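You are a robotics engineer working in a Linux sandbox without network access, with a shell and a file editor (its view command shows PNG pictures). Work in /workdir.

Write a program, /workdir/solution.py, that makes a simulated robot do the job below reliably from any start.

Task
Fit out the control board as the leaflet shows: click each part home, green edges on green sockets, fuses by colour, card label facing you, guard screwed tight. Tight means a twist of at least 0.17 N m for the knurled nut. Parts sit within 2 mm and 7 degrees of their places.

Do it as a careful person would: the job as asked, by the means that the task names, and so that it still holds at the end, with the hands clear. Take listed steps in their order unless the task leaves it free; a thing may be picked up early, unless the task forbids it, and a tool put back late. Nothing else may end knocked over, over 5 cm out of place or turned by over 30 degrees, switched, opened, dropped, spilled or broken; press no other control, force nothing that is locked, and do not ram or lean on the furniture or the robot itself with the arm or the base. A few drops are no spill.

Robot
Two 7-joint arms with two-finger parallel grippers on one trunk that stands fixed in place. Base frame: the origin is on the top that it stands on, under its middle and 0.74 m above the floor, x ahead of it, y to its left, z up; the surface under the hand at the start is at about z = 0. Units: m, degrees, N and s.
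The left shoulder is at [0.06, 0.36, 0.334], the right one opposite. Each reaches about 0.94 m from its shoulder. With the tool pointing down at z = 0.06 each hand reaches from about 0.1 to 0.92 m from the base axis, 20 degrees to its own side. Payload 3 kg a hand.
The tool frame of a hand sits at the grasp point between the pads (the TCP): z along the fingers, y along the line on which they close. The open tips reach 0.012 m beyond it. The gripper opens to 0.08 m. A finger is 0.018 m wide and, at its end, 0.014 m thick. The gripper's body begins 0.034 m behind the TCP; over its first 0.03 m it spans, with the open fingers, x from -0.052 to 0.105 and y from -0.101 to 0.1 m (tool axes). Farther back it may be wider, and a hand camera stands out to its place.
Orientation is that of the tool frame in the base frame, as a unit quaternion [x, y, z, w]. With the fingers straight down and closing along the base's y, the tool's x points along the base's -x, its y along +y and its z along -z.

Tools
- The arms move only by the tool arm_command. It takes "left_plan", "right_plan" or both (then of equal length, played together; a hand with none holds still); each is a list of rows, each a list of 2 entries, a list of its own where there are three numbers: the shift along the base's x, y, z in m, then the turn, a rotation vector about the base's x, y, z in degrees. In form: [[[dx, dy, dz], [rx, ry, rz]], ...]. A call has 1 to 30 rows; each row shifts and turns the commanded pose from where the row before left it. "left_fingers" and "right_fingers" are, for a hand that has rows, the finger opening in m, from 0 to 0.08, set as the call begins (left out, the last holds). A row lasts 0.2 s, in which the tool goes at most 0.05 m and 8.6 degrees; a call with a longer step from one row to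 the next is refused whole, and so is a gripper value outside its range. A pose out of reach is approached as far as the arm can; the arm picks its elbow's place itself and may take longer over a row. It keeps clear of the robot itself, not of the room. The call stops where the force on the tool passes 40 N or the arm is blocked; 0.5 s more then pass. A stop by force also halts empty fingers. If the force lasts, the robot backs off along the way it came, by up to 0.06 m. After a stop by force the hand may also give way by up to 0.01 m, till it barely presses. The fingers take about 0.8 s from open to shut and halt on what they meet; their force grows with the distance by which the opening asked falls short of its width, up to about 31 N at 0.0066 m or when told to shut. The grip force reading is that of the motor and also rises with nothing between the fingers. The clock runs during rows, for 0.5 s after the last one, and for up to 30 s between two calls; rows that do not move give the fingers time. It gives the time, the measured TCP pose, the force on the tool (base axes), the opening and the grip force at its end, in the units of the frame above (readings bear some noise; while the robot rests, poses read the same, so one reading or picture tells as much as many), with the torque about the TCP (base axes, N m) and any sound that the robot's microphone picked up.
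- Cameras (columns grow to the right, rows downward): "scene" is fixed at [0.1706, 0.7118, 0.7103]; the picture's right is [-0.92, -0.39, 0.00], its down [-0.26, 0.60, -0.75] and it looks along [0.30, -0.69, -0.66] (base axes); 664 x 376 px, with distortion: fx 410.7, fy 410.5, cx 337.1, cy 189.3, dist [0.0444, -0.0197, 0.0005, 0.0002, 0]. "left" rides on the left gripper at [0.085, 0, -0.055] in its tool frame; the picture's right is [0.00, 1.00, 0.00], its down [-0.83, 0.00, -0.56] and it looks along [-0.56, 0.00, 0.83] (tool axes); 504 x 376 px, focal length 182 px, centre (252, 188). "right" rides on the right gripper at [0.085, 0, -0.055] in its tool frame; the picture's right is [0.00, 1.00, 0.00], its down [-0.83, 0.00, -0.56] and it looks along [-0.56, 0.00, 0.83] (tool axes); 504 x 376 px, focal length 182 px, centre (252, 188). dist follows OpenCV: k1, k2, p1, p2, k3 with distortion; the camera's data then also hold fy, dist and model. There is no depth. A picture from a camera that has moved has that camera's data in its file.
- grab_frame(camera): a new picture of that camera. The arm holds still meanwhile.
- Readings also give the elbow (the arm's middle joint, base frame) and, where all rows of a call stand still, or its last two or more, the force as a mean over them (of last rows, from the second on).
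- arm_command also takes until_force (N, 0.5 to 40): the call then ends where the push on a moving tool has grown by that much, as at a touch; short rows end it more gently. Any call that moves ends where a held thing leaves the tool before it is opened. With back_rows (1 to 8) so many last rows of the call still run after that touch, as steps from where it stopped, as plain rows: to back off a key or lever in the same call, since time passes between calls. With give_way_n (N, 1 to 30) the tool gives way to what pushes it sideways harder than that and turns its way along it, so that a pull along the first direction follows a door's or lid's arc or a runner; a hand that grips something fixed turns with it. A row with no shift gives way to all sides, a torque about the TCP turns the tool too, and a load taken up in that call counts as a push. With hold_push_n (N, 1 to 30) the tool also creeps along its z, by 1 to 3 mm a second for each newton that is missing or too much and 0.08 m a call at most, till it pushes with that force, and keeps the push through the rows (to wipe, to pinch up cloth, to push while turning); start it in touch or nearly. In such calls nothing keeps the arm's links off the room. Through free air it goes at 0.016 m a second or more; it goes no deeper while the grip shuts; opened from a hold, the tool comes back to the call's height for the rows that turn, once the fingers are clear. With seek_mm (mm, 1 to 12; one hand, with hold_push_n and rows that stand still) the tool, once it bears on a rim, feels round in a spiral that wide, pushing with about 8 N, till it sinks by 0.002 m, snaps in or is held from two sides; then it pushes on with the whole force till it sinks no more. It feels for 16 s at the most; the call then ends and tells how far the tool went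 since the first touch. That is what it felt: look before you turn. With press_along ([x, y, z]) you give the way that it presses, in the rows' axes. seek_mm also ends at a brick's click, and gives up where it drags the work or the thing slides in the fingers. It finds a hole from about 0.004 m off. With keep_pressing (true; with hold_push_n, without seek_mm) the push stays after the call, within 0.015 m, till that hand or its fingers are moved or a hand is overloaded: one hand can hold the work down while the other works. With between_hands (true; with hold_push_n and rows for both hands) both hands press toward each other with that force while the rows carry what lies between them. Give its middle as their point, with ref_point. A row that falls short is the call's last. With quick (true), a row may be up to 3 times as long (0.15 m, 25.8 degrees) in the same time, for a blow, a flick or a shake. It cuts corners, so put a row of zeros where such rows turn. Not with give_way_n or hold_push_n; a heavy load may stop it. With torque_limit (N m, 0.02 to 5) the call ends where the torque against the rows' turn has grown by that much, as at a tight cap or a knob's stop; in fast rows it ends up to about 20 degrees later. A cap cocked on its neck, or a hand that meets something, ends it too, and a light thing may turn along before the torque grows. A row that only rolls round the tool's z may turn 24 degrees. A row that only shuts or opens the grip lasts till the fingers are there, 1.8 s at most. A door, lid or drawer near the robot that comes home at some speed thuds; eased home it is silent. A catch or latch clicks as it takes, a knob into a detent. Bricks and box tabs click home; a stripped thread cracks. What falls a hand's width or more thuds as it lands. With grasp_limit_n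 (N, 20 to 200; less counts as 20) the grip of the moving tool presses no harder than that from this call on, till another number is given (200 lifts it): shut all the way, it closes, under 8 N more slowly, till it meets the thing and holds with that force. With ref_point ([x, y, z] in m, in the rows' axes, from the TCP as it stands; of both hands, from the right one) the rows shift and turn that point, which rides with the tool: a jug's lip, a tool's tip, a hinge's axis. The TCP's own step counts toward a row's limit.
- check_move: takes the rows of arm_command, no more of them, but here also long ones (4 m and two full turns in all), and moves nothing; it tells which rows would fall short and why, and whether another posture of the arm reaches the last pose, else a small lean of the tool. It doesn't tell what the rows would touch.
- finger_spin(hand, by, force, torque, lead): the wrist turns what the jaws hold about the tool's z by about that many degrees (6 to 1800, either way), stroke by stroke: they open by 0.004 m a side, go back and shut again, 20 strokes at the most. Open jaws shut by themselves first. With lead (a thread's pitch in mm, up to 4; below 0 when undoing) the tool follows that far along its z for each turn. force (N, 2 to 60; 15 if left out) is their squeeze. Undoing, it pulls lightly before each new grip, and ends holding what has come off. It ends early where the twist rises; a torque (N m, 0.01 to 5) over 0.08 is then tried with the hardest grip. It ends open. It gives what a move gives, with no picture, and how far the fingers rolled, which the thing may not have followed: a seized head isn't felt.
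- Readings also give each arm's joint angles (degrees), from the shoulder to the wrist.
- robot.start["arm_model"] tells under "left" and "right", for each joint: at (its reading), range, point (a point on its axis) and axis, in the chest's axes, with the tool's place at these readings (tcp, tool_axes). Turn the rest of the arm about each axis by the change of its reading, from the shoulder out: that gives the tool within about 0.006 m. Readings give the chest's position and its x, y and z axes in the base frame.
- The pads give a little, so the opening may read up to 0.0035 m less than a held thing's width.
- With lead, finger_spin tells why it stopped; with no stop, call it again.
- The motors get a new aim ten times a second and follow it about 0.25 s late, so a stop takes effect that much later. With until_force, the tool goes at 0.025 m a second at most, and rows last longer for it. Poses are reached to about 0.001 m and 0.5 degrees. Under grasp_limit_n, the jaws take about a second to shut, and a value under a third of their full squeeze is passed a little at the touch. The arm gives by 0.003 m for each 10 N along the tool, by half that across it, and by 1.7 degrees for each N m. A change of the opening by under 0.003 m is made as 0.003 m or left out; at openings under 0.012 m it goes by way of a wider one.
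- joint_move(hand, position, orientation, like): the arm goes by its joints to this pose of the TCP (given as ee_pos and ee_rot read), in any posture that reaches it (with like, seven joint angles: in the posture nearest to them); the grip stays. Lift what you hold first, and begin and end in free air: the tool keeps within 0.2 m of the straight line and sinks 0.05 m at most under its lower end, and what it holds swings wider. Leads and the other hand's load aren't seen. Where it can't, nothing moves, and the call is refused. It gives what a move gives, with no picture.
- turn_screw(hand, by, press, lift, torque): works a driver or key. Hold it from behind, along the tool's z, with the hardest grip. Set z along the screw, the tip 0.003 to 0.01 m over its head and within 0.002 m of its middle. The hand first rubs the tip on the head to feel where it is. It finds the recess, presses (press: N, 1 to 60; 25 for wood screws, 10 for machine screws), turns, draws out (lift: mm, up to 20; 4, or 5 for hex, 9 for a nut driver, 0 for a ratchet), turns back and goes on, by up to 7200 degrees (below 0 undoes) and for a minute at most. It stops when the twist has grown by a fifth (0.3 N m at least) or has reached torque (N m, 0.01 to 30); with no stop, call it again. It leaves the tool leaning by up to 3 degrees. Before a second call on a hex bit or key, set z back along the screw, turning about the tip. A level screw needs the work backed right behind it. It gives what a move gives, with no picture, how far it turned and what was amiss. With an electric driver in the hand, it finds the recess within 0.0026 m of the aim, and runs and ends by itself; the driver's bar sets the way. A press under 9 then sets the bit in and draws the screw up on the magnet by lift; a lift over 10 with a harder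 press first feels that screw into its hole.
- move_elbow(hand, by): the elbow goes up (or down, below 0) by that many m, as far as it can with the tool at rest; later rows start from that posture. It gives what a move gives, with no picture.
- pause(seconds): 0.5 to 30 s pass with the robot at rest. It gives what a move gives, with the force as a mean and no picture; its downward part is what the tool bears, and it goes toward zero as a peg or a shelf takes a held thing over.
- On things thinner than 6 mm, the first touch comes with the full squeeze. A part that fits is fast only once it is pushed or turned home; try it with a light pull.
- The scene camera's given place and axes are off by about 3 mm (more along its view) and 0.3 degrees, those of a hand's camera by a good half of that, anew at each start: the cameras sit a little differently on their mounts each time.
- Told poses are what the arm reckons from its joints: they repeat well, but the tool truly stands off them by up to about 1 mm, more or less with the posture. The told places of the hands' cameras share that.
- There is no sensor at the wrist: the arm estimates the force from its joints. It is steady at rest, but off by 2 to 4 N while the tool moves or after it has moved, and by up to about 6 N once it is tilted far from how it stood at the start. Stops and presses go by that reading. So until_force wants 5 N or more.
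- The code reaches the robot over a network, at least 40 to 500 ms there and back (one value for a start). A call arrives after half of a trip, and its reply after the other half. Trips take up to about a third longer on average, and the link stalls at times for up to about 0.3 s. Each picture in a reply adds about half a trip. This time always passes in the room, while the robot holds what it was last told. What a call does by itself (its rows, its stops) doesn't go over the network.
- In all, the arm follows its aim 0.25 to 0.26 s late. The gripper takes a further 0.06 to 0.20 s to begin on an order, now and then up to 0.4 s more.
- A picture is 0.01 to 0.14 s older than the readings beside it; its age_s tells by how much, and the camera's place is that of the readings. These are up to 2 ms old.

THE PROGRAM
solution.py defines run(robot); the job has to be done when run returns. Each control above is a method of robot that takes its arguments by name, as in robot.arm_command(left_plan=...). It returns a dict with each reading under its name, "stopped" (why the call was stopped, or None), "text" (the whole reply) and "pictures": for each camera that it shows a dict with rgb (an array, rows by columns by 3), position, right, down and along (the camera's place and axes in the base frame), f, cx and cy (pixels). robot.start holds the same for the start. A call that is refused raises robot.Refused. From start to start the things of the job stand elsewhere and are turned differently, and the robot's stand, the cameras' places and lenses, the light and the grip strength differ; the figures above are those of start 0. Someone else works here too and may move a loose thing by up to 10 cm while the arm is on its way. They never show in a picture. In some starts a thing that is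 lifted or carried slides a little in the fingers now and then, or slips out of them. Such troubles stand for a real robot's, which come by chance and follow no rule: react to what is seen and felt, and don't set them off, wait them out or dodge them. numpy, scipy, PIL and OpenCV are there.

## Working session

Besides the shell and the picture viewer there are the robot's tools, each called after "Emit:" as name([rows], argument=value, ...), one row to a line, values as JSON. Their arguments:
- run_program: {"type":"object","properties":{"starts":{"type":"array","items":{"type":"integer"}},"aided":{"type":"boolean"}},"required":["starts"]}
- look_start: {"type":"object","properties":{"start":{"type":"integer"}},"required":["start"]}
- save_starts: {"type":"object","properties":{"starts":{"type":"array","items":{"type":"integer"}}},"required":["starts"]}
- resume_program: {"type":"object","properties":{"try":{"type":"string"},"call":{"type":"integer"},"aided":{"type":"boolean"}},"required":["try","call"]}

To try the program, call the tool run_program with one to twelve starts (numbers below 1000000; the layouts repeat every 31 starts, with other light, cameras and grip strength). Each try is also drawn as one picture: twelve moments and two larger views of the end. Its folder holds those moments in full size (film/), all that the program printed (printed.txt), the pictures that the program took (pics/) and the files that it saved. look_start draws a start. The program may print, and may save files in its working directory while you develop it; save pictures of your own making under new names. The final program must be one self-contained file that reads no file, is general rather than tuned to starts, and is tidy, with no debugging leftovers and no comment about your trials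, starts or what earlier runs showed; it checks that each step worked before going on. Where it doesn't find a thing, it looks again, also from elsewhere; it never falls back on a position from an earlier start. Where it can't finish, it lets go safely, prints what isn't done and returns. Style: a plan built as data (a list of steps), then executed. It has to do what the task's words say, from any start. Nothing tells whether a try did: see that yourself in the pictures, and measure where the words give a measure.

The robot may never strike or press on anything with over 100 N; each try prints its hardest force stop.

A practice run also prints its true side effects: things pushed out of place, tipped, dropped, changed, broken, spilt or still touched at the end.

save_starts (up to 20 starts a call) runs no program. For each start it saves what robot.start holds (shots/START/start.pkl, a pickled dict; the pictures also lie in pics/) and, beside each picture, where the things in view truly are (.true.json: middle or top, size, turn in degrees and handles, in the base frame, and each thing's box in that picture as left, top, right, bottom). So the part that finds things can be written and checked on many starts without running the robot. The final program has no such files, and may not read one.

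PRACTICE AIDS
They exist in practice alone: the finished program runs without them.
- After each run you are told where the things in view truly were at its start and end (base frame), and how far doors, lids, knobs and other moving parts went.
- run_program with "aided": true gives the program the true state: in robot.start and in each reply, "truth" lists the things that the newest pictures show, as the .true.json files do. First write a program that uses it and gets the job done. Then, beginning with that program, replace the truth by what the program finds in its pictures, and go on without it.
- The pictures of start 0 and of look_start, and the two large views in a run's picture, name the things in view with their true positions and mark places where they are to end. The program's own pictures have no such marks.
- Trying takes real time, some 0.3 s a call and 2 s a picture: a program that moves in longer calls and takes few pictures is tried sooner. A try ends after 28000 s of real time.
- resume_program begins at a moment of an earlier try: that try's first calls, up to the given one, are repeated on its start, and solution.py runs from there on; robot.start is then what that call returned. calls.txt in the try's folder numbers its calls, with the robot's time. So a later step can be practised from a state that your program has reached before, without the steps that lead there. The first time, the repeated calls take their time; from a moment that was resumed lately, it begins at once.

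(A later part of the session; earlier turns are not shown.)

View /workdir/tmp/m.png

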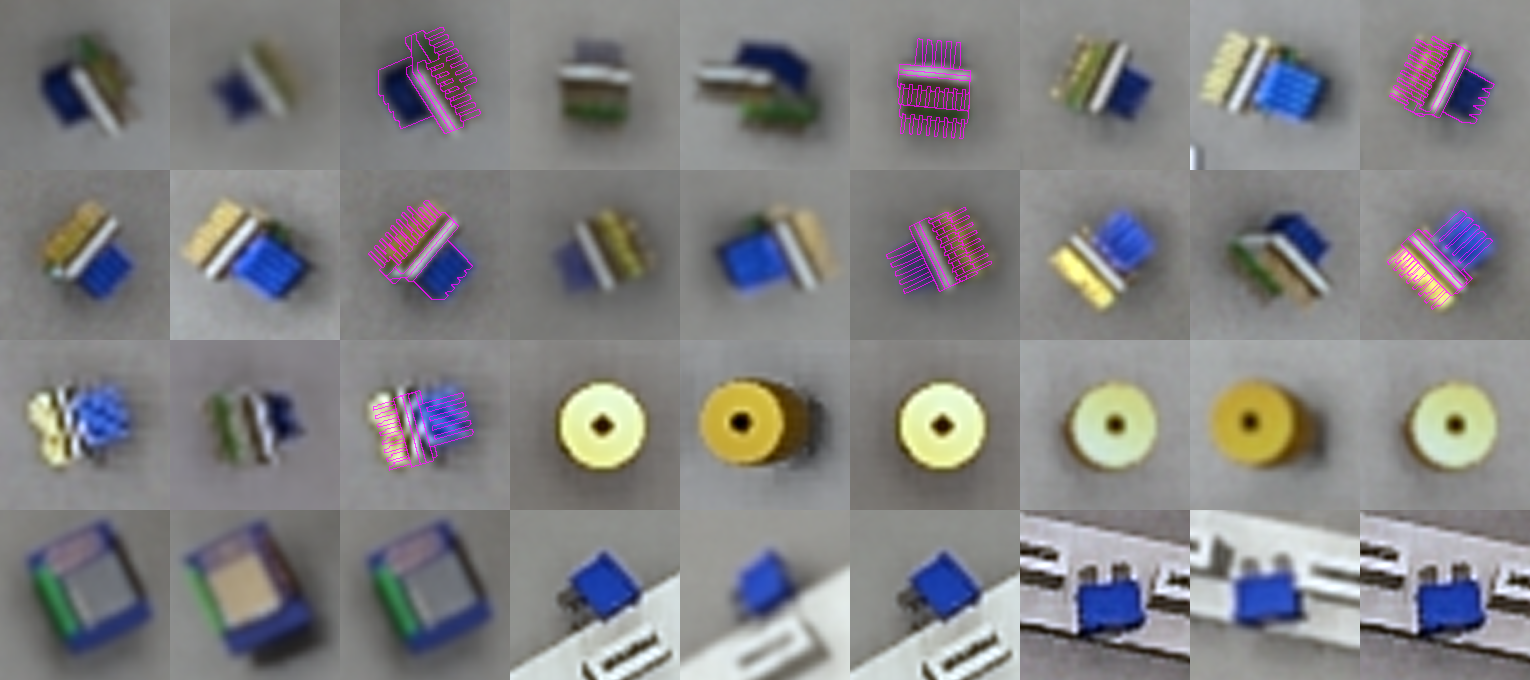

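```bash
cd /workdir && ls && wc -l src/*.py dev.py base.py rb.py && cat src/a_math.py src/b_render.py
```

```text
base.py
dev.py
lg.sh
meas.py
mont.py
pics
rb.py
runs
shots
solution.py
src
start0
sv
tmp
   82 src/a_math.py
  253 src/b_render.py
  123 src/c_models.py
  184 src/d_seeing.py
   47 dev.py
   81 base.py
   98 rb.py
  868 total
"""Fits out the control board: drivers, fuses, wireless module, memory card, guard and nuts."""
import itertools
from dataclasses import dataclass, field

import cv2
import numpy as np
from scipy.spatial.transform import Rotation

MM = 0.001


# ---------------------------------------------------------------- frames

def _rotation(i, j, degrees):
    a = np.radians(np.asarray(degrees, float))
    R = np.zeros(a.shape + (3, 3))
    R[..., 3 - i - j, 3 - i - j] = 1
    R[..., i, i] = R[..., j, j] = np.cos(a)
    R[..., j, i] = np.sin(a)
    R[..., i, j] = -np.sin(a)
    return R


def Rx(degrees):
    return _rotation(1, 2, degrees)


def Ry(degrees):
    return _rotation(2, 0, degrees)


def Rz(degrees):
    return _rotation(0, 1, degrees)


def turn_between(R0, R1):
    """The rotation vector, in degrees and base axes, that takes R0 to R1."""
    return Rotation.from_matrix(R1 @ R0.T).as_rotvec(degrees=True)


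def turn_by(vector):
    return Rotation.from_rotvec(vector, degrees=True).as_matrix()


def norm(vector):
    return float(np.linalg.norm(vector))


class Pose:
    """A rigid frame: position p in metres and axes R."""

    def __init__(self, p=(0, 0, 0), R=np.eye(3)):
        self.p = np.array(p, float)
        self.R = np.array(R, float)

    def __matmul__(self, other):
        if isinstance(other, Pose):
            return Pose(self.p + self.R @ other.p, self.R @ other.R)
        return np.asarray(other) @ self.R.T + self.p

    def inverse(self):
        return Pose(-self.R.T @ self.p, self.R.T)

    def shifted(self, shift):
        return Pose(self.p + shift, self.R)

    def raised(self, by):
        return self.shifted((0, 0, by))

    def backed(self, by):
        return self.shifted(-by * self.R[:, 2])

    def turned(self, R):
        return Pose(self.p, R @ self.R)


def at(x, y, z, R=np.eye(3)):
    """A pose whose position is given in millimetres."""
    return Pose(np.array([x, y, z]) * MM, R)


DOWN = np.diag([-1.0, 1.0, -1.0])


# ---------------------------------------------------------------- meshes and model fitting

COLOURS = {                                   # as seen on a top face, over the table's own colour
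    'table': (1.0, 1.0, 1.0), 'red': (1.05, 0.25, 0.27), 'black': (0.22, 0.22, 0.24), 'green': (0.33, 0.95, 0.38),
    'blue': (0.30, 0.45, 1.25), 'yellow': (1.55, 1.35, 0.35), 'brass': (1.10, 0.72, 0.22), 'white': (1.5, 1.5, 1.5),
    'steel': (1.15, 1.15, 1.15), 'teal': (0.15, 0.80, 0.75), 'navy': (0.20, 0.28, 0.85), 'slot': (0.2, 0.2, 0.2),
    'pad': (0.4, 0.4, 0.4), 'label': (1.4, 1.4, 1.4), 'pin': (1.2, 0.95, 0.45), 'grey': (1.0, 1.0, 1.0),
    'mirror': (0.8, 0.25, 0.15), 'shield': (1.0, 1.0, 1.0)}
MATERIALS = list(COLOURS)
FACINGS = np.vstack([np.eye(3), -np.eye(3)])


class Mesh:
    """Convex quads, each with a label for its material and for the way it faces."""

    def __init__(self, quads, labels):
        self.quads, self.labels = quads, labels

    def __add__(self, other):
        return Mesh(np.vstack([self.quads, other.quads]), np.r_[self.labels, other.labels])

    def placed(self, pose):
        return Mesh(pose @ self.quads, self.labels)

    @property
    def normals(self):
        q = self.quads
        n = np.cross(q[:, 2] - q[:, 0], q[:, 3] - q[:, 1])
        return n / np.linalg.norm(n, axis=1, keepdims=True)


NOTHING = Mesh(np.zeros((0, 4, 3)), np.zeros(0, int))


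def joined(*meshes):
    return sum(meshes, NOTHING)


def faces(material, quads):
    mesh = Mesh(np.array(quads, float) * MM, None)
    mesh.labels = 6 * MATERIALS.index(material) + np.argmax(mesh.normals @ FACINGS.T + 1e-6 * np.arange(6), axis=1)
    return mesh


def walls(outline, z0, z1):
    return [[(*a, z0), (*b, z0), (*b, z1), (*a, z1)] for a, b in zip(outline, np.roll(outline, -1, 0))]


def rectangle(x, y, long_x, long_y):
    return np.array([[-1, -1], [1, -1], [1, 1], [-1, 1]]) * [long_x / 2, long_y / 2] + [x, y]


def circle(x, y, diameter, sides=12):
    a = np.arange(sides) * 2 * np.pi / sides
    return np.stack([np.cos(a), np.sin(a)], 1) * diameter / 2 + [x, y]


def box(material, x, y, long_x, long_y, z0, z1):
    outline = rectangle(x, y, long_x, long_y)
    lids = [[(*c, z1) for c in outline], [(*c, z0) for c in outline[::-1]]]
    return faces(material, walls(outline, z0, z1) + lids)


def tube(material, outer, inner, z0, z1, lining=None):
    """A prism with a hole through it."""
    rings = list(zip(outer, np.roll(outer, -1, 0), np.roll(inner, -1, 0), inner))
    lids = [[(*c, z1) for c in ring] for ring in rings] + [[(*c, z0) for c in ring[::-1]] for ring in rings]
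    return faces(material, walls(outer, z0, z1) + lids) + faces(lining or material, walls(inner[::-1], z0, z1))


def rod(material, x, y, diameter, z0, z1, sides=8):
    outline = circle(x, y, diameter, sides)
    top = [[(*c, z1) for c in outline[[0, i, i + 1, i + 2]]] for i in range(1, sides - 2, 2)]
    return faces(material, walls(outline, z0, z1) + top)


class View:
    """A picture, over the table's own colour, with its camera and whatever stands in its way."""

    def __init__(self, image, p, R, f, centre, blocker=NOTHING):
        self.image, self.p, self.R, self.f, self.centre = image, p, R, f, np.asarray(centre, float)
        self.size = np.array(image.shape[1::-1])
        self.whole = np.zeros(2, int), self.size
        self.blocker = blocker

    def project(self, points):
        c = (points - self.p) @ self.R.T
        return self.centre + self.f * c[..., :2] / np.maximum(c[..., 2:], 1e-3)

    def point_at(self, pixels, z):
        """Where the rays through these pixels meet the level z."""
        xy = (np.asarray(pixels) - self.centre) / self.f
        rays = np.concatenate([xy, np.ones_like(xy[..., :1])], -1) @ self.R
        return self.p + rays * (z - self.p[2]) / np.minimum(rays[..., 2:], -1e-3)

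    def window(self, mesh, margin):
        pixels = self.project(mesh.quads.reshape(-1, 3))
        low = np.clip(np.floor(pixels.min(0)) - margin, 0, self.size).astype(int)
        high = np.clip(np.ceil(pixels.max(0)) + margin, 0, self.size).astype(int)
        return low, high

    def crop(self, window):
        (u0, v0), (u1, v1) = window
        return self.image[v0:v1, u0:u1]

    def render(self, mesh, window, fine=1):
        """The label of the nearest face at each sample of the window; 0 where there is none."""
        low, high = window
        size = (high - low) * fine
        xs, ys = [((low[i] + (np.arange(size[i]) + 0.5) / fine - self.centre[i]) / self.f).astype(np.float32)
                  for i in (0, 1)]
        V = (mesh.quads - self.p) @ self.R.T
        normals = np.cross(V[:, 2] - V[:, 0], V[:, 3] - V[:, 1])
        offsets = (normals * V[:, 0]).sum(1) - 1e-18
        planes = np.concatenate([np.cross(np.roll(V, -1, 1), V), (normals / offsets[:, None])[:, None]], 1)
        planes = planes.astype(np.float32)
        pixels = (self.project(mesh.quads) - low) * fine
        first = np.clip(pixels.min(1), 0, size).astype(int)
        last = np.clip(pixels.max(1) + 1, 0, size).astype(int)
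        labels = np.zeros(size[::-1], np.int32)
        nearness = np.zeros(size[::-1], np.float32)
        for i in np.flatnonzero((offsets < 0) & (last > first).all(1)):
            rows, columns = slice(first[i, 1], last[i, 1]), slice(first[i, 0], last[i, 0])
            a = planes[i, :, :, None]
            t = (a[:, 0] * xs[columns])[:, None] + (a[:, 1] * ys[rows] + a[:, 2])[:, :, None]
            hit = (t[:4].min(0) >= 0) & (t[4] > nearness[rows, columns])
            np.copyto(nearness[rows, columns], t[4], where=hit)
            np.copyto(labels[rows, columns], mesh.labels[i], where=hit)
        return labels


def expected_colours(mesh):
    """The colour that each label should show, darker the less its faces look upward."""
    colours = np.repeat(np.array(list(COLOURS.values()), np.float32), 6, axis=0)
    shade = np.ones(len(colours), np.float32)
    shade[mesh.labels] = 0.72 + 0.28 * mesh.normals[:, 2]
    return colours * shade[:, None]


def blurred(image, sigma):
    return cv2.GaussianBlur(image, (0, 0), sigma) if sigma else image


def shrunk(image, fine):
    return cv2.resize(image, (image.shape[1] // fine, image.shape[0] // fine), interpolation=cv2.INTER_AREA)


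def grown(mask, pixels):
    kernel = cv2.getStructuringElement(cv2.MORPH_ELLIPSE, (2 * pixels + 1,) * 2)
    return cv2.dilate(mask.astype(np.uint8), kernel) > 0


OPPONENT = np.array([[0.35, 0.35, 0.35], [0.7, -0.7, 0], [0.4, 0.4, -0.8]], np.float32)
LENS_BLUR = 0.7


class Comparison:
    """One picture against a model and its surroundings, edge by edge, with the model's colours fitted to it."""

    def __init__(self, view, mesh, context, scale, fine):
        self.view, self.context, self.scale, self.fine = view, context, scale, fine
        self.window = view.window(mesh, int(4 + 3 * scale))
        self.usable = (self.window[1] - self.window[0]).min() > 4
        if self.usable:
            self.mask = grown(view.render(mesh, self.window) > 0, int(2 + 1.5 * scale))
            hidden = view.render(mesh + Mesh(view.blocker.quads, 0 * view.blocker.labels - 1), self.window) < 0
            self.mask &= ~grown(hidden, int(1 + scale))
            self.usable = self.mask.sum() > 30
        if self.usable:
            self.seen = self.edges(view.crop(self.window) @ OPPONENT.T, 0)
            self.misfit = self.fit_colours(mesh + context)

    def edges(self, image, lens=LENS_BLUR):
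        image = blurred(image, np.hypot(self.scale, lens))
        return (image - blurred(image, 2.0 + 1.5 * self.scale))[self.mask]

    def fit_colours(self, mesh):
        """Fits each label's colour, within reason, and returns what is left unexplained."""
        labels = self.view.render(mesh, self.window, self.fine)
        self.colours = expected_colours(mesh) @ OPPONENT.T
        behind = self.mask & (labels[::self.fine, ::self.fine] == 0)
        if behind.any():
            self.colours[0] = OPPONENT @ np.median(self.view.crop(self.window)[behind], 0)
        shown = np.flatnonzero(np.bincount(labels.ravel()))
        basis = np.stack([self.edges(shrunk((labels == k).astype(np.float32), self.fine)) for k in shown], 1)
        guess = basis @ self.colours[shown]
        prior = self.colours[shown] * np.clip((guess * self.seen).sum() / ((guess * guess).sum() + 1e-9), 0.5, 1.5)
        energy = (basis * basis).sum(0)
        stiffness = 0.15 * energy + 0.01 * energy.mean() + 1e-4
        self.weights = np.ones(len(basis), np.float32)
        for _ in range(2):
            weighted = basis.T * self.weights
            change = np.linalg.solve(weighted @ basis + np.diag(stiffness), weighted @ (self.seen - basis @ prior))
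            self.residual = self.seen - basis @ (prior + change)
            errors = (self.residual ** 2).sum(1)
            self.noise = errors.mean() + 1e-9
            self.weights = 1 / (1 + errors / (3 * self.noise))
        self.colours[shown] = prior + change
        return errors.sum() + stiffness @ (change ** 2).sum(1)

    def predicted(self, mesh):
        image = np.take(self.colours, self.view.render(mesh + self.context, self.window, self.fine), axis=0)
        return self.edges(shrunk(image, self.fine))


def fit_model(views, build, spread, steps, scales, fine=3, context=NOTHING):
    """Finds the offsets x at which the mesh build(x) lies on the pictures.

    spread tells how far each offset is expected to go, and steps moves it by about half a pixel.
    Returns x, and the share and the amount of the edges there that only the mesh explains."""
    x = np.zeros(len(spread))
    for scale in scales:
        compared = [Comparison(view, build(x), context, scale, min(fine, 2) if scale > 1 else fine) for view in views]
        compared = [c for c in compared if c.usable]
        if not compared:
            return x, 0.0, 0.0
        H = np.diag(1 / np.square(spread))
        g = -H @ x
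        nudged = [(build(x + step), build(x - step), 2 * step.sum()) for step in np.diag(steps)]
        for c in compared:
            J = np.stack([(c.predicted(ahead) - c.predicted(behind)).ravel() / span for ahead, behind, span in nudged])
            weighted = J * np.repeat(c.weights, 3) / (c.noise * 6 * (1 + scale ** 2))
            H, g = H + weighted @ J.T, g + weighted @ c.residual.ravel()
        change = np.linalg.solve(H, g)
        x = x + 1.2 * change / max(1, np.abs(change / steps).max() / (3 + 3 * scale))
    without = sum(c.fit_colours(context) for c in compared)
    amount = without - sum(c.misfit for c in compared)
    return x, amount / without, amount


def mount_shift(pictures):
    """How far a hand's camera sits off its told place, in its own axes, from where it sees the open pads."""
    grey = np.max([picture['rgb'].mean(2) for picture in pictures], 0).astype(np.float32)
    kernel = np.ones((21, 21), np.uint8)
    middles = []
    for left in (125, 299):
        patch = cv2.resize(grey[222:302, left:left + 80], None, fx=4, fy=4)
        dark = (patch < np.percentile(patch, [15, 50]).mean()).astype(np.uint8)
        _, blobs, stats, _ = cv2.connectedComponentsWithStats(cv2.morphologyEx(dark, cv2.MORPH_OPEN, kernel))
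        dark = (blobs == 1 + np.argmax(stats[1:, 4])).astype(np.uint8)
        rim = (2 * patch < cv2.erode(patch, kernel) + cv2.dilate(patch, kernel)) & (cv2.dilate(dark, kernel) > 0)
        rows, columns = np.nonzero(rim | (cv2.erode(dark, kernel[:13, :13]) > 0))
        middles.append([left + (columns.mean() + 0.5) / 4, 222 + (rows.mean() + 0.5) / 4])
    first = pictures[0]
    rays = (np.array(middles) - [first['cx'], first['cy']]) / first['f']
    seen = np.r_[rays.mean(0), 1] * PAD_SPAN / (rays[1, 0] - rays[0, 0])
    return np.clip(PAD_MIDDLE - seen, -6 * MM, 6 * MM)


PAD_SPAN = 90 * MM                                      # between the open pads' middles
PAD_MIDDLE = np.array([0.0, 38.1, 94.5]) * MM           # their mean place in the camera's axes
```

```bash
cd /workdir && cat src/c_models.py src/d_seeing.py
```

```text
# ---------------------------------------------------------------- the things (millimetres, z up from the table)

def socket(material, x, y, outer, inner, top, sides=None):
    inside, outside = rectangle(x, y, *inner), rectangle(x, y, *outer)
    body = tube(sides or material, outside, inside, 14.2, top - 0.2) + box('slot', x, y, *inner, 14.2, 15.2)
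    return body + tube(material, outside, inside, top - 0.2, top)


def socket_pair(x, y, apart):
    return joined(*[socket(colour, x, y + side * apart / 2, (23.5, 5.5), (20.2, 2.2), 22.2)
                    for colour, side in (('green', 1), ('black', -1))])


DRIVER_YS = [-56.7, -28.35, 0.0, 28.35, 56.7]
FRONT_X, MODULE_Y, BLUE_Y, YELLOW_Y, CARD_Y, POST_Y = -58.9, -8.1, 72.6, 38.3, -62.8, 85.5
BOARD_MIDDLE = np.array([-28.5, 0, 14.2]) * MM
BOARD = joined(
    box('white', -29, 0, 135.4, 210.8, 0, 2.8), box('red', -28.5, 0, 120.6, 197.2, 12.6, 14.2),
    box('black', -29.6, -29.2, 13.8, 13.8, 14.2, 15.6), box('white', -30.7, -47.3, 4, 10, 14.2, 17.7),
    *[socket_pair(0, y, 12.8) + rod('steel', 23.9, y, 7.2, 14.2, 19.4) for y in DRIVER_YS],
    socket_pair(FRONT_X, MODULE_Y, 23.1),
    socket('blue', FRONT_X, BLUE_Y, (9.8, 24.2), (2.8, 16.7), 23),
    socket('yellow', FRONT_X, YELLOW_Y, (9.8, 24.2), (2.8, 16.7), 23),
    socket('white', FRONT_X, CARD_Y, (8.2, 30.5), (4.5, 27.5), 27.6, sides='mirror'),
    *[rod('mirror', 0, y, 10.2, 14.2, 45.8, 6) + rod('brass', 0, y, 10.2, 45.8, 46, 6) + rod('steel', 0, y, 5, 46, 62)
      + box('white', -29, y / POST_Y * 116.5, 23, 22.2, 0, 2.8) for y in (-POST_Y, POST_Y)])

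RACK_FLOOR = 4.8
RACK = joined(box('white', 0, 0, 150, 32, 0, RACK_FLOOR), *[
    tube('white', rectangle(x, 0, long + 6, 10), rectangle(x, 0, long, 3), RACK_FLOOR, top, 'slot')
    for x, long, top in ((-50, 17, 12.5), (0, 17, 12.5), (50, 26, 18))])

LEAFLET_FACE = at(-96.5, 0, 0, Ry(30))          # its z runs up the sheet, which leans away
LEAFLET = joined(box('white', 1, 0, 2, 420, 0, 306).placed(LEAFLET_FACE), box('white', 76, 0, 41, 420, 0, 265))
LEAFLET_PICTURES = [(136, 224, 100, 55), (0, 220, 82, 42), (-155, 217, 88, 45), (139, 130, 110, 55), (19, 130, 95, 52),
                    (-135, 125, 66, 32), (136, 34, 66, 32), (0, 48, 98, 50), (-135, 43, 98, 55)]

ROBOT_BODY = joined(
    rod('black', 0, 0, 104, 0, 330, 12), box('black', -28, 0, 186, 130, 78, 104),
    *[rod('white', 50, y, 190, 0, 420, 12) for y in (-360, 360)])


def pin_rows(apart):
    """The green and the black pin row of a plug-in part."""
    return joined(*[
        joined(box(colour, x, 0, 2.54, 20.4, 6, 8.5), box(colour, x, 0, 2.54, 20.4, 10.1, 12),
               *[box('pin', x, (i - 3.5) * 2.54, 0.9, 0.9, 0, 6) for i in range(8)])
        for colour, x in (('green', -apart / 2), ('black', apart / 2))])


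def fuse_mesh(colour):
    return joined(box(colour, 0, 0, 18.2, 4, 6.4, 17), box(colour, 0, 0, 19, 5, 17, 19.5),
                  *[box('steel', x, 0, 5.3, 0.8, 0, 6.4) for x in (-4.7, 4.7)])


DRIVER_MESH = joined(
    pin_rows(12.7), box('grey', 0, 0, 15.2, 20.4, 8.5, 10.1), box('blue', 0, 0, 9.2, 12.5, 10.1, 13),
    *[box('blue', 0, i * 2.82, 9.2, 1.25, 13, 23.9) for i in range(-2, 3)])
MODULE_MESH = joined(pin_rows(22.9), box('navy', 0, 0, 26, 32, 8.5, 10.1), box('shield', 0, -3, 16, 16, 10.1, 12.8))
CARD_MESH = box('black', 0, 0, 24, 2.1, 0, 32) + box('label', 0, -1.1, 21, 0.1, 8.5, 30.5)
NUT_MESH = tube('brass', circle(0, 0, 24.6, 16), circle(0, 0, 6.4, 16), 0, 14, 'slot')
GUARD_MESH = joined(
    *[box('teal', 0, y, 155, 4.5, 0, 10) for y in (-16.75, 16.75)],
    *[box('teal', x, 0, 3.7, 29, 0, 10) for x in (-75.65, -42.5, -14.2, 14.2, 42.5, 75.65)],
    *[tube('teal', circle(x, 0, 22.6), circle(x, 0, 7.5), 0, 10) for x in (-POST_Y, POST_Y)])


def gripper_mesh(opening):
    """The fingers and the front of the hand, in the tool frame."""
    gap = opening / 2 / MM
    return joined(box('white', 0, 0, 42, 200, -90, -34), *[
        box('pad', 0, side * (gap + 7), 18, 14, -7, 12) + box('white', 0, side * (gap + 15), 21, 22, -36, -7)
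        for side in (-1, 1)])


@dataclass(eq=False)
class Kind:
    """A kind of part. Its frame has z up from its lower end as it sits on the board."""
    name: str
    mesh: Mesh
    rests: list                 # (way it can lie, degrees after which it looks the same again)

    def __post_init__(self):
        self.corners = np.unique(self.mesh.quads.reshape(-1, 3), axis=0)
        self.middle = (self.corners.min(0) + self.corners.max(0)) / 2

    def lying(self, R, spot, level=0.0):
        """The part's pose when it rests at that level, turned by R, with its middle over the spot."""
        x, y = np.asarray(spot[:2]) - (R @ self.middle)[:2]
        return Pose((x, y, level - (self.corners @ R[2]).min()), R)


UPRIGHT = np.eye(3)
FUSE_RESTS = [(Rx(87), 360), (UPRIGHT, 180), (Ry(88), 360)]
DRIVER = Kind('stepper driver', DRIVER_MESH, [(R, 360) for R in (Ry(105) @ Rz(180), Ry(105), UPRIGHT, Rx(180),
                                                                 Rx(105), Rx(-105))])
BLUE_FUSE = Kind('blue fuse', fuse_mesh('blue'), FUSE_RESTS)
YELLOW_FUSE = Kind('yellow fuse', fuse_mesh('yellow'), FUSE_RESTS)
MODULE = Kind('wireless module', MODULE_MESH, [(R, 360) for R in (UPRIGHT, Rx(180), Ry(88), Ry(-88))])
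CARD = Kind('memory card', CARD_MESH, [(Rx(90), 180), (Rx(-90), 360)])
GUARD = Kind('guard', GUARD_MESH, [(UPRIGHT, 180)])
NUT = Kind('knurled nut', NUT_MESH, [(UPRIGHT, 1), (Ry(90), 180)])
SMALL_KINDS = [DRIVER, BLUE_FUSE, YELLOW_FUSE, MODULE, NUT]
BOARD_KIND = Kind('board', BOARD, [(UPRIGHT, 360)])
RACK_KIND = Kind('rack', RACK, [(UPRIGHT, 180)])


@dataclass(eq=False)
class Thing:
    kind: Kind
    pose: Pose
    share: float = 1.0          # of the edges round it that its model explains
    amount: float = 0.0

    @property
    def mesh(self):
        return self.kind.mesh.placed(self.pose)

    @property
    def middle(self):
        return self.pose @ self.kind.middle


# ---------------------------------------------------------------- finding things

CAMERA = at(85, 0, -55, np.array([[0, 1, 0], [-0.827, 0, -0.5622], [-0.5622, 0, 0.827]]).T)     # in the tool frame
TABLE_LOW, TABLE_HIGH = np.array([0.0, -0.60]), np.array([0.72, 0.68])                         # the part that is searched


def table_colour(pictures):
    return np.median(np.vstack([picture['rgb'][:240:4, ::4].reshape(-1, 3) for picture in pictures]), 0)


def hand_view(picture, opening, mount, white):
    """A hand camera's picture as a View. Its tool attribute is the tool's pose at that moment."""
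    u, _, vt = np.linalg.svd([picture['right'], picture['down'], picture['along']])
    R = u @ vt
    tool = Pose(picture['position'], R.T) @ CAMERA.inverse()
    view = View((picture['rgb'] / white).astype(np.float32), picture['position'] + R.T @ mount, R, picture['f'],
                (picture['cx'], picture['cy']), gripper_mesh(opening).placed(tool))
    view.tool = tool
    return view


def contrast(view, others):
    """How each pixel differs from the bare table round it, in opponent colours, and where nothing is in the way."""
    clear = ~grown(view.render(view.blocker + others, view.whole) > 0, 4)
    table = np.ones_like(view.image)
    for tint, low, high, sigma in ((0.16, 0.5, 1.5, 40), (0.10, 0.72, 1.13, 14)):
        ratio = view.image / table
        plain = np.ptp(ratio, axis=2) / ratio.mean(2).clip(0.05) < tint
        weight = (clear & plain & (ratio.mean(2) > low) & (ratio.mean(2) < high)).astype(np.float32)[..., None]
        sums = cv2.resize(blurred(shrunk(np.dstack([view.image * weight, weight]), 4), sigma / 4), tuple(view.size))
        table = (sums[..., :3] + 0.02 * table) / (sums[..., 3:] + 0.02)
    return (view.image / table - 1) @ OPPONENT.T * clear[..., None], clear


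def sampled(image, pixels):
    pixels = (pixels - 0.5).astype(np.float32)
    return cv2.remap(image, pixels[..., 0], pixels[..., 1], cv2.INTER_LINEAR)


def matches(view, kinds, spot, reach, level=0.0, step=18, fine=2):
    """Every kind, rest and turn at its best place within reach (pixels) of the spot, the best first."""
    width = 0.007 * view.f / norm(view.p - spot)
    seen = (view.seen - blurred(view.seen, width)) * view.clear[..., None]
    seen = cv2.copyMakeBorder(seen, reach, reach, reach, reach, cv2.BORDER_CONSTANT)
    found = []
    for kind in kinds:
        for rest, period in kind.rests:
            for yaw in range(0, period, step):
                thing = Thing(kind, kind.lying(Rz(yaw) @ rest, spot, level))
                mesh, middle = thing.mesh, thing.middle
                low, high = window = view.window(mesh, int(1.5 * width))
                if (high - low).min() < 5:
                    continue
                colours = (expected_colours(mesh) - 1) @ OPPONENT.T
                template = shrunk(np.take(colours, view.render(mesh, window, fine), axis=0), fine)
                template = blurred(template, LENS_BLUR) - blurred(template, width)
                around = seen[low[1]:high[1] + 2 * reach, low[0]:high[0] + 2 * reach]
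                _, overlap, _, place = cv2.minMaxLoc(cv2.matchTemplate(around, template, cv2.TM_CCORR))
                energy = float((template ** 2).sum()) + 1e-6
                gain = np.clip(overlap / energy, 0.5, 1.2)
                moved = view.point_at(view.project(middle) + np.array(place) - reach, middle[2])
                found.append(Thing(kind, thing.pose.shifted(moved - middle), amount=gain * (2 * overlap - gain * energy)))
    return sorted(found, key=lambda thing: -thing.amount)


def refined(views, thing, rise=0.5, lean=0.0, scales=(1.6, 1.0, 0.6, 0.6), fine=3, context=NOTHING):
    """The thing fitted to the pictures; it may be off its level by rise (mm) and tipped by lean (degrees)."""
    middle = thing.middle
    pixel = min(norm(view.p - middle) / view.f for view in views)
    turn = np.degrees(pixel / np.linalg.norm(thing.kind.corners - thing.kind.middle, axis=1).max())
    count = 6 if lean else 4

    def posed(x):
        R = turn_by(np.r_[x[4:], 0]) @ Rz(x[3]) if lean else Rz(x[3])
        return Pose(middle + x[:3] * MM, R) @ thing.pose.shifted(-middle)

    steps = np.array([pixel / MM] * 3 + [turn] * 3) * 0.6
    x, share, amount = fit_model(views, lambda x: thing.kind.mesh.placed(posed(x)), [8, 8, rise, 15, lean, lean][:count],
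                                 steps[:count], scales, fine, context)
    return Thing(thing.kind, posed(x), share, amount)


def distinct(things, count):
    """The first few of the things that aren't near copies of one before them."""
    kept = []
    for thing in things:
        if not any(other.kind is thing.kind and norm(turn_between(other.pose.R, thing.pose.R)) < 25
                   and norm(other.middle - thing.middle) < 0.012 for other in kept):
            kept.append(thing)
        if len(kept) == count:
            break
    return kept


def best_views(views, point, count):
    """The pictures that show the point largest, with nothing of the hand before it."""
    def shows(view):
        u, v = view.project(point).astype(int)
        return 8 < u < view.size[0] - 8 and 8 < v < view.size[1] - 8 and view.clear[v - 6:v + 7, u - 6:u + 7].all()

    return sorted(filter(shows, views), key=lambda view: norm(view.p - point))[:count]


def find_leaflet(views):
    """The leaflet's pose, from the red pictures printed on it."""
    y, z = np.meshgrid(np.arange(-203, 210, 14), np.arange(7, 306, 14))
    red = np.any([(abs(y - py) < wide / 2) & (abs(z - pz) < high / 2) for py, pz, wide, high in LEAFLET_PICTURES], 0)
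    points = LEAFLET_FACE @ (np.stack([0 * y, y, z], -1).reshape(-1, 3) * MM)
    weights = red.ravel() - red.mean()
    maps = []
    for view in views:
        redness = (view.image[..., 0] - view.image[..., 1:].max(2)) / (view.image[..., 0] + 0.2)
        maps.append(np.clip(redness * 6 - 0.5, 0, 1) * ~grown(view.render(view.blocker, view.whole) > 0, 3))
    best = np.array([[0.60, 0.05, 0.0]])
    for spans, counts, sigma, keep in (((0.15, 0.45, 30), (13, 31, 11), 4, 25), ((0.012, 0.015, 3), (5, 3, 3), 2, 4),
                                       ((0.004, 0.008, 1.5), (5, 5, 5), 1.5, 1)):
        around = list(itertools.product(*[np.linspace(-s, s, n) for s, n in zip(spans, counts)]))
        tries = (best[:, None] + around).reshape(-1, 3)
        world = (points @ Rz(tries[:, 2]).transpose(0, 2, 1) + (tries * [1, 1, 0])[:, None]).astype(np.float32)
        scores = sum(sampled(blurred(red_map, sigma), view.project(world)) @ weights for view, red_map in zip(views, maps))
        best = tries[np.argsort(-scores)[:keep]]
    return Pose(best[0] * [1, 1, 0], Rz(best[0, 2]))


def plan_view(views):
    """The pictures merged into one from straight above, two millimetres to the pixel."""
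    size = np.round((TABLE_HIGH - TABLE_LOW)[::-1] / 0.002).astype(int)
    middle = (TABLE_HIGH + TABLE_LOW) / 2
    plan = View(np.zeros((size[1], size[0], 3), np.float32), np.r_[middle, 20.0], np.array([[0, 1.0, 0], [1, 0, 0], [0, 0, -1]]),
                20 / 0.002, size / 2)
    points = plan.point_at(np.dstack(np.meshgrid(*map(np.arange, size))) + 0.5, 0.007)
    layers = np.array([sampled(view.seen, view.project(points)) for view in views])
    weights = np.array([(sampled(view.clear.astype(np.float32), view.project(points)) > 0.99)
                        / np.linalg.norm(points - view.p, axis=2) ** 6 for view in views])
    plan.seen = ((layers * weights[..., None]).sum(0) / (weights.sum(0)[..., None] + 1e-9)).astype(np.float32)
    plan.clear = weights.sum(0) > 0
    return plan


def find_large(views, plan, kind, step):
    """The one board, rack or guard anywhere on the table."""
    guesses = matches(plan, [kind], plan.p * [1, 1, 0], int(plan.size.max() // 2), step=step, fine=1)
    fits = [refined(near, guess, scales=(2.5, 1.5, 0.8, 0.6), fine=2) for guess in distinct(guesses, 4)
            if (near := best_views(views, guess.middle, 2))]
    return max(fits, key=lambda thing: thing.share, default=None)


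def coloured(view):
    return np.hypot(view.seen[..., 1], view.seen[..., 2]) > 0.13


def covered(view, mesh, margin):
    return grown(view.render(mesh, view.whole) > 0, margin)


def small_spots(view, mask):
    """The middles of the mask's patches that have about the size of a part."""
    merged = cv2.morphologyEx(mask.astype(np.uint8), cv2.MORPH_CLOSE, np.ones((3, 3), np.uint8))
    _, _, stats, middles = cv2.connectedComponentsWithStats(merged)
    spots = []
    for (_, _, wide, high, area), middle in zip(stats[1:], middles[1:]):
        spot = view.point_at(middle + 0.5, 0.007)
        pixel = norm(spot - view.p) / view.f / MM
        if area * pixel ** 2 > 35 and max(wide, high) * pixel < 80:
            spots.append(spot)
    return spots


def recognised(views, kinds, spot, level=0.0, context=NOTHING, count=4, reach=0.012):
    """What lies at the spot, and how, as far as the first picture suggests and all of them bear out."""
    view = views[0]
    guesses = distinct(matches(view, kinds, spot, int(reach * view.f / norm(view.p - spot)) + 1, level), count)
    rise, lean = (3.0, 8.0) if level else (0.5, 0.0)
    fits = [refined(views, guess, rise, lean, context=context) for guess in guesses]
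    return max(fits, key=lambda thing: thing.amount, default=None)


def card_in_rack(views, rack):
    """The card upright in either end slot, its label to either side."""
    fits = [refined(views, Thing(CARD, pose @ at(50, 0, RACK_FLOOR, Rz(turn))), scales=(0.8, 0.6), context=RACK.placed(pose))
            for pose in (rack.pose, rack.pose @ Pose(R=Rz(180))) for turn in (0, 180)]
    return max(fits, key=lambda thing: thing.amount)
```

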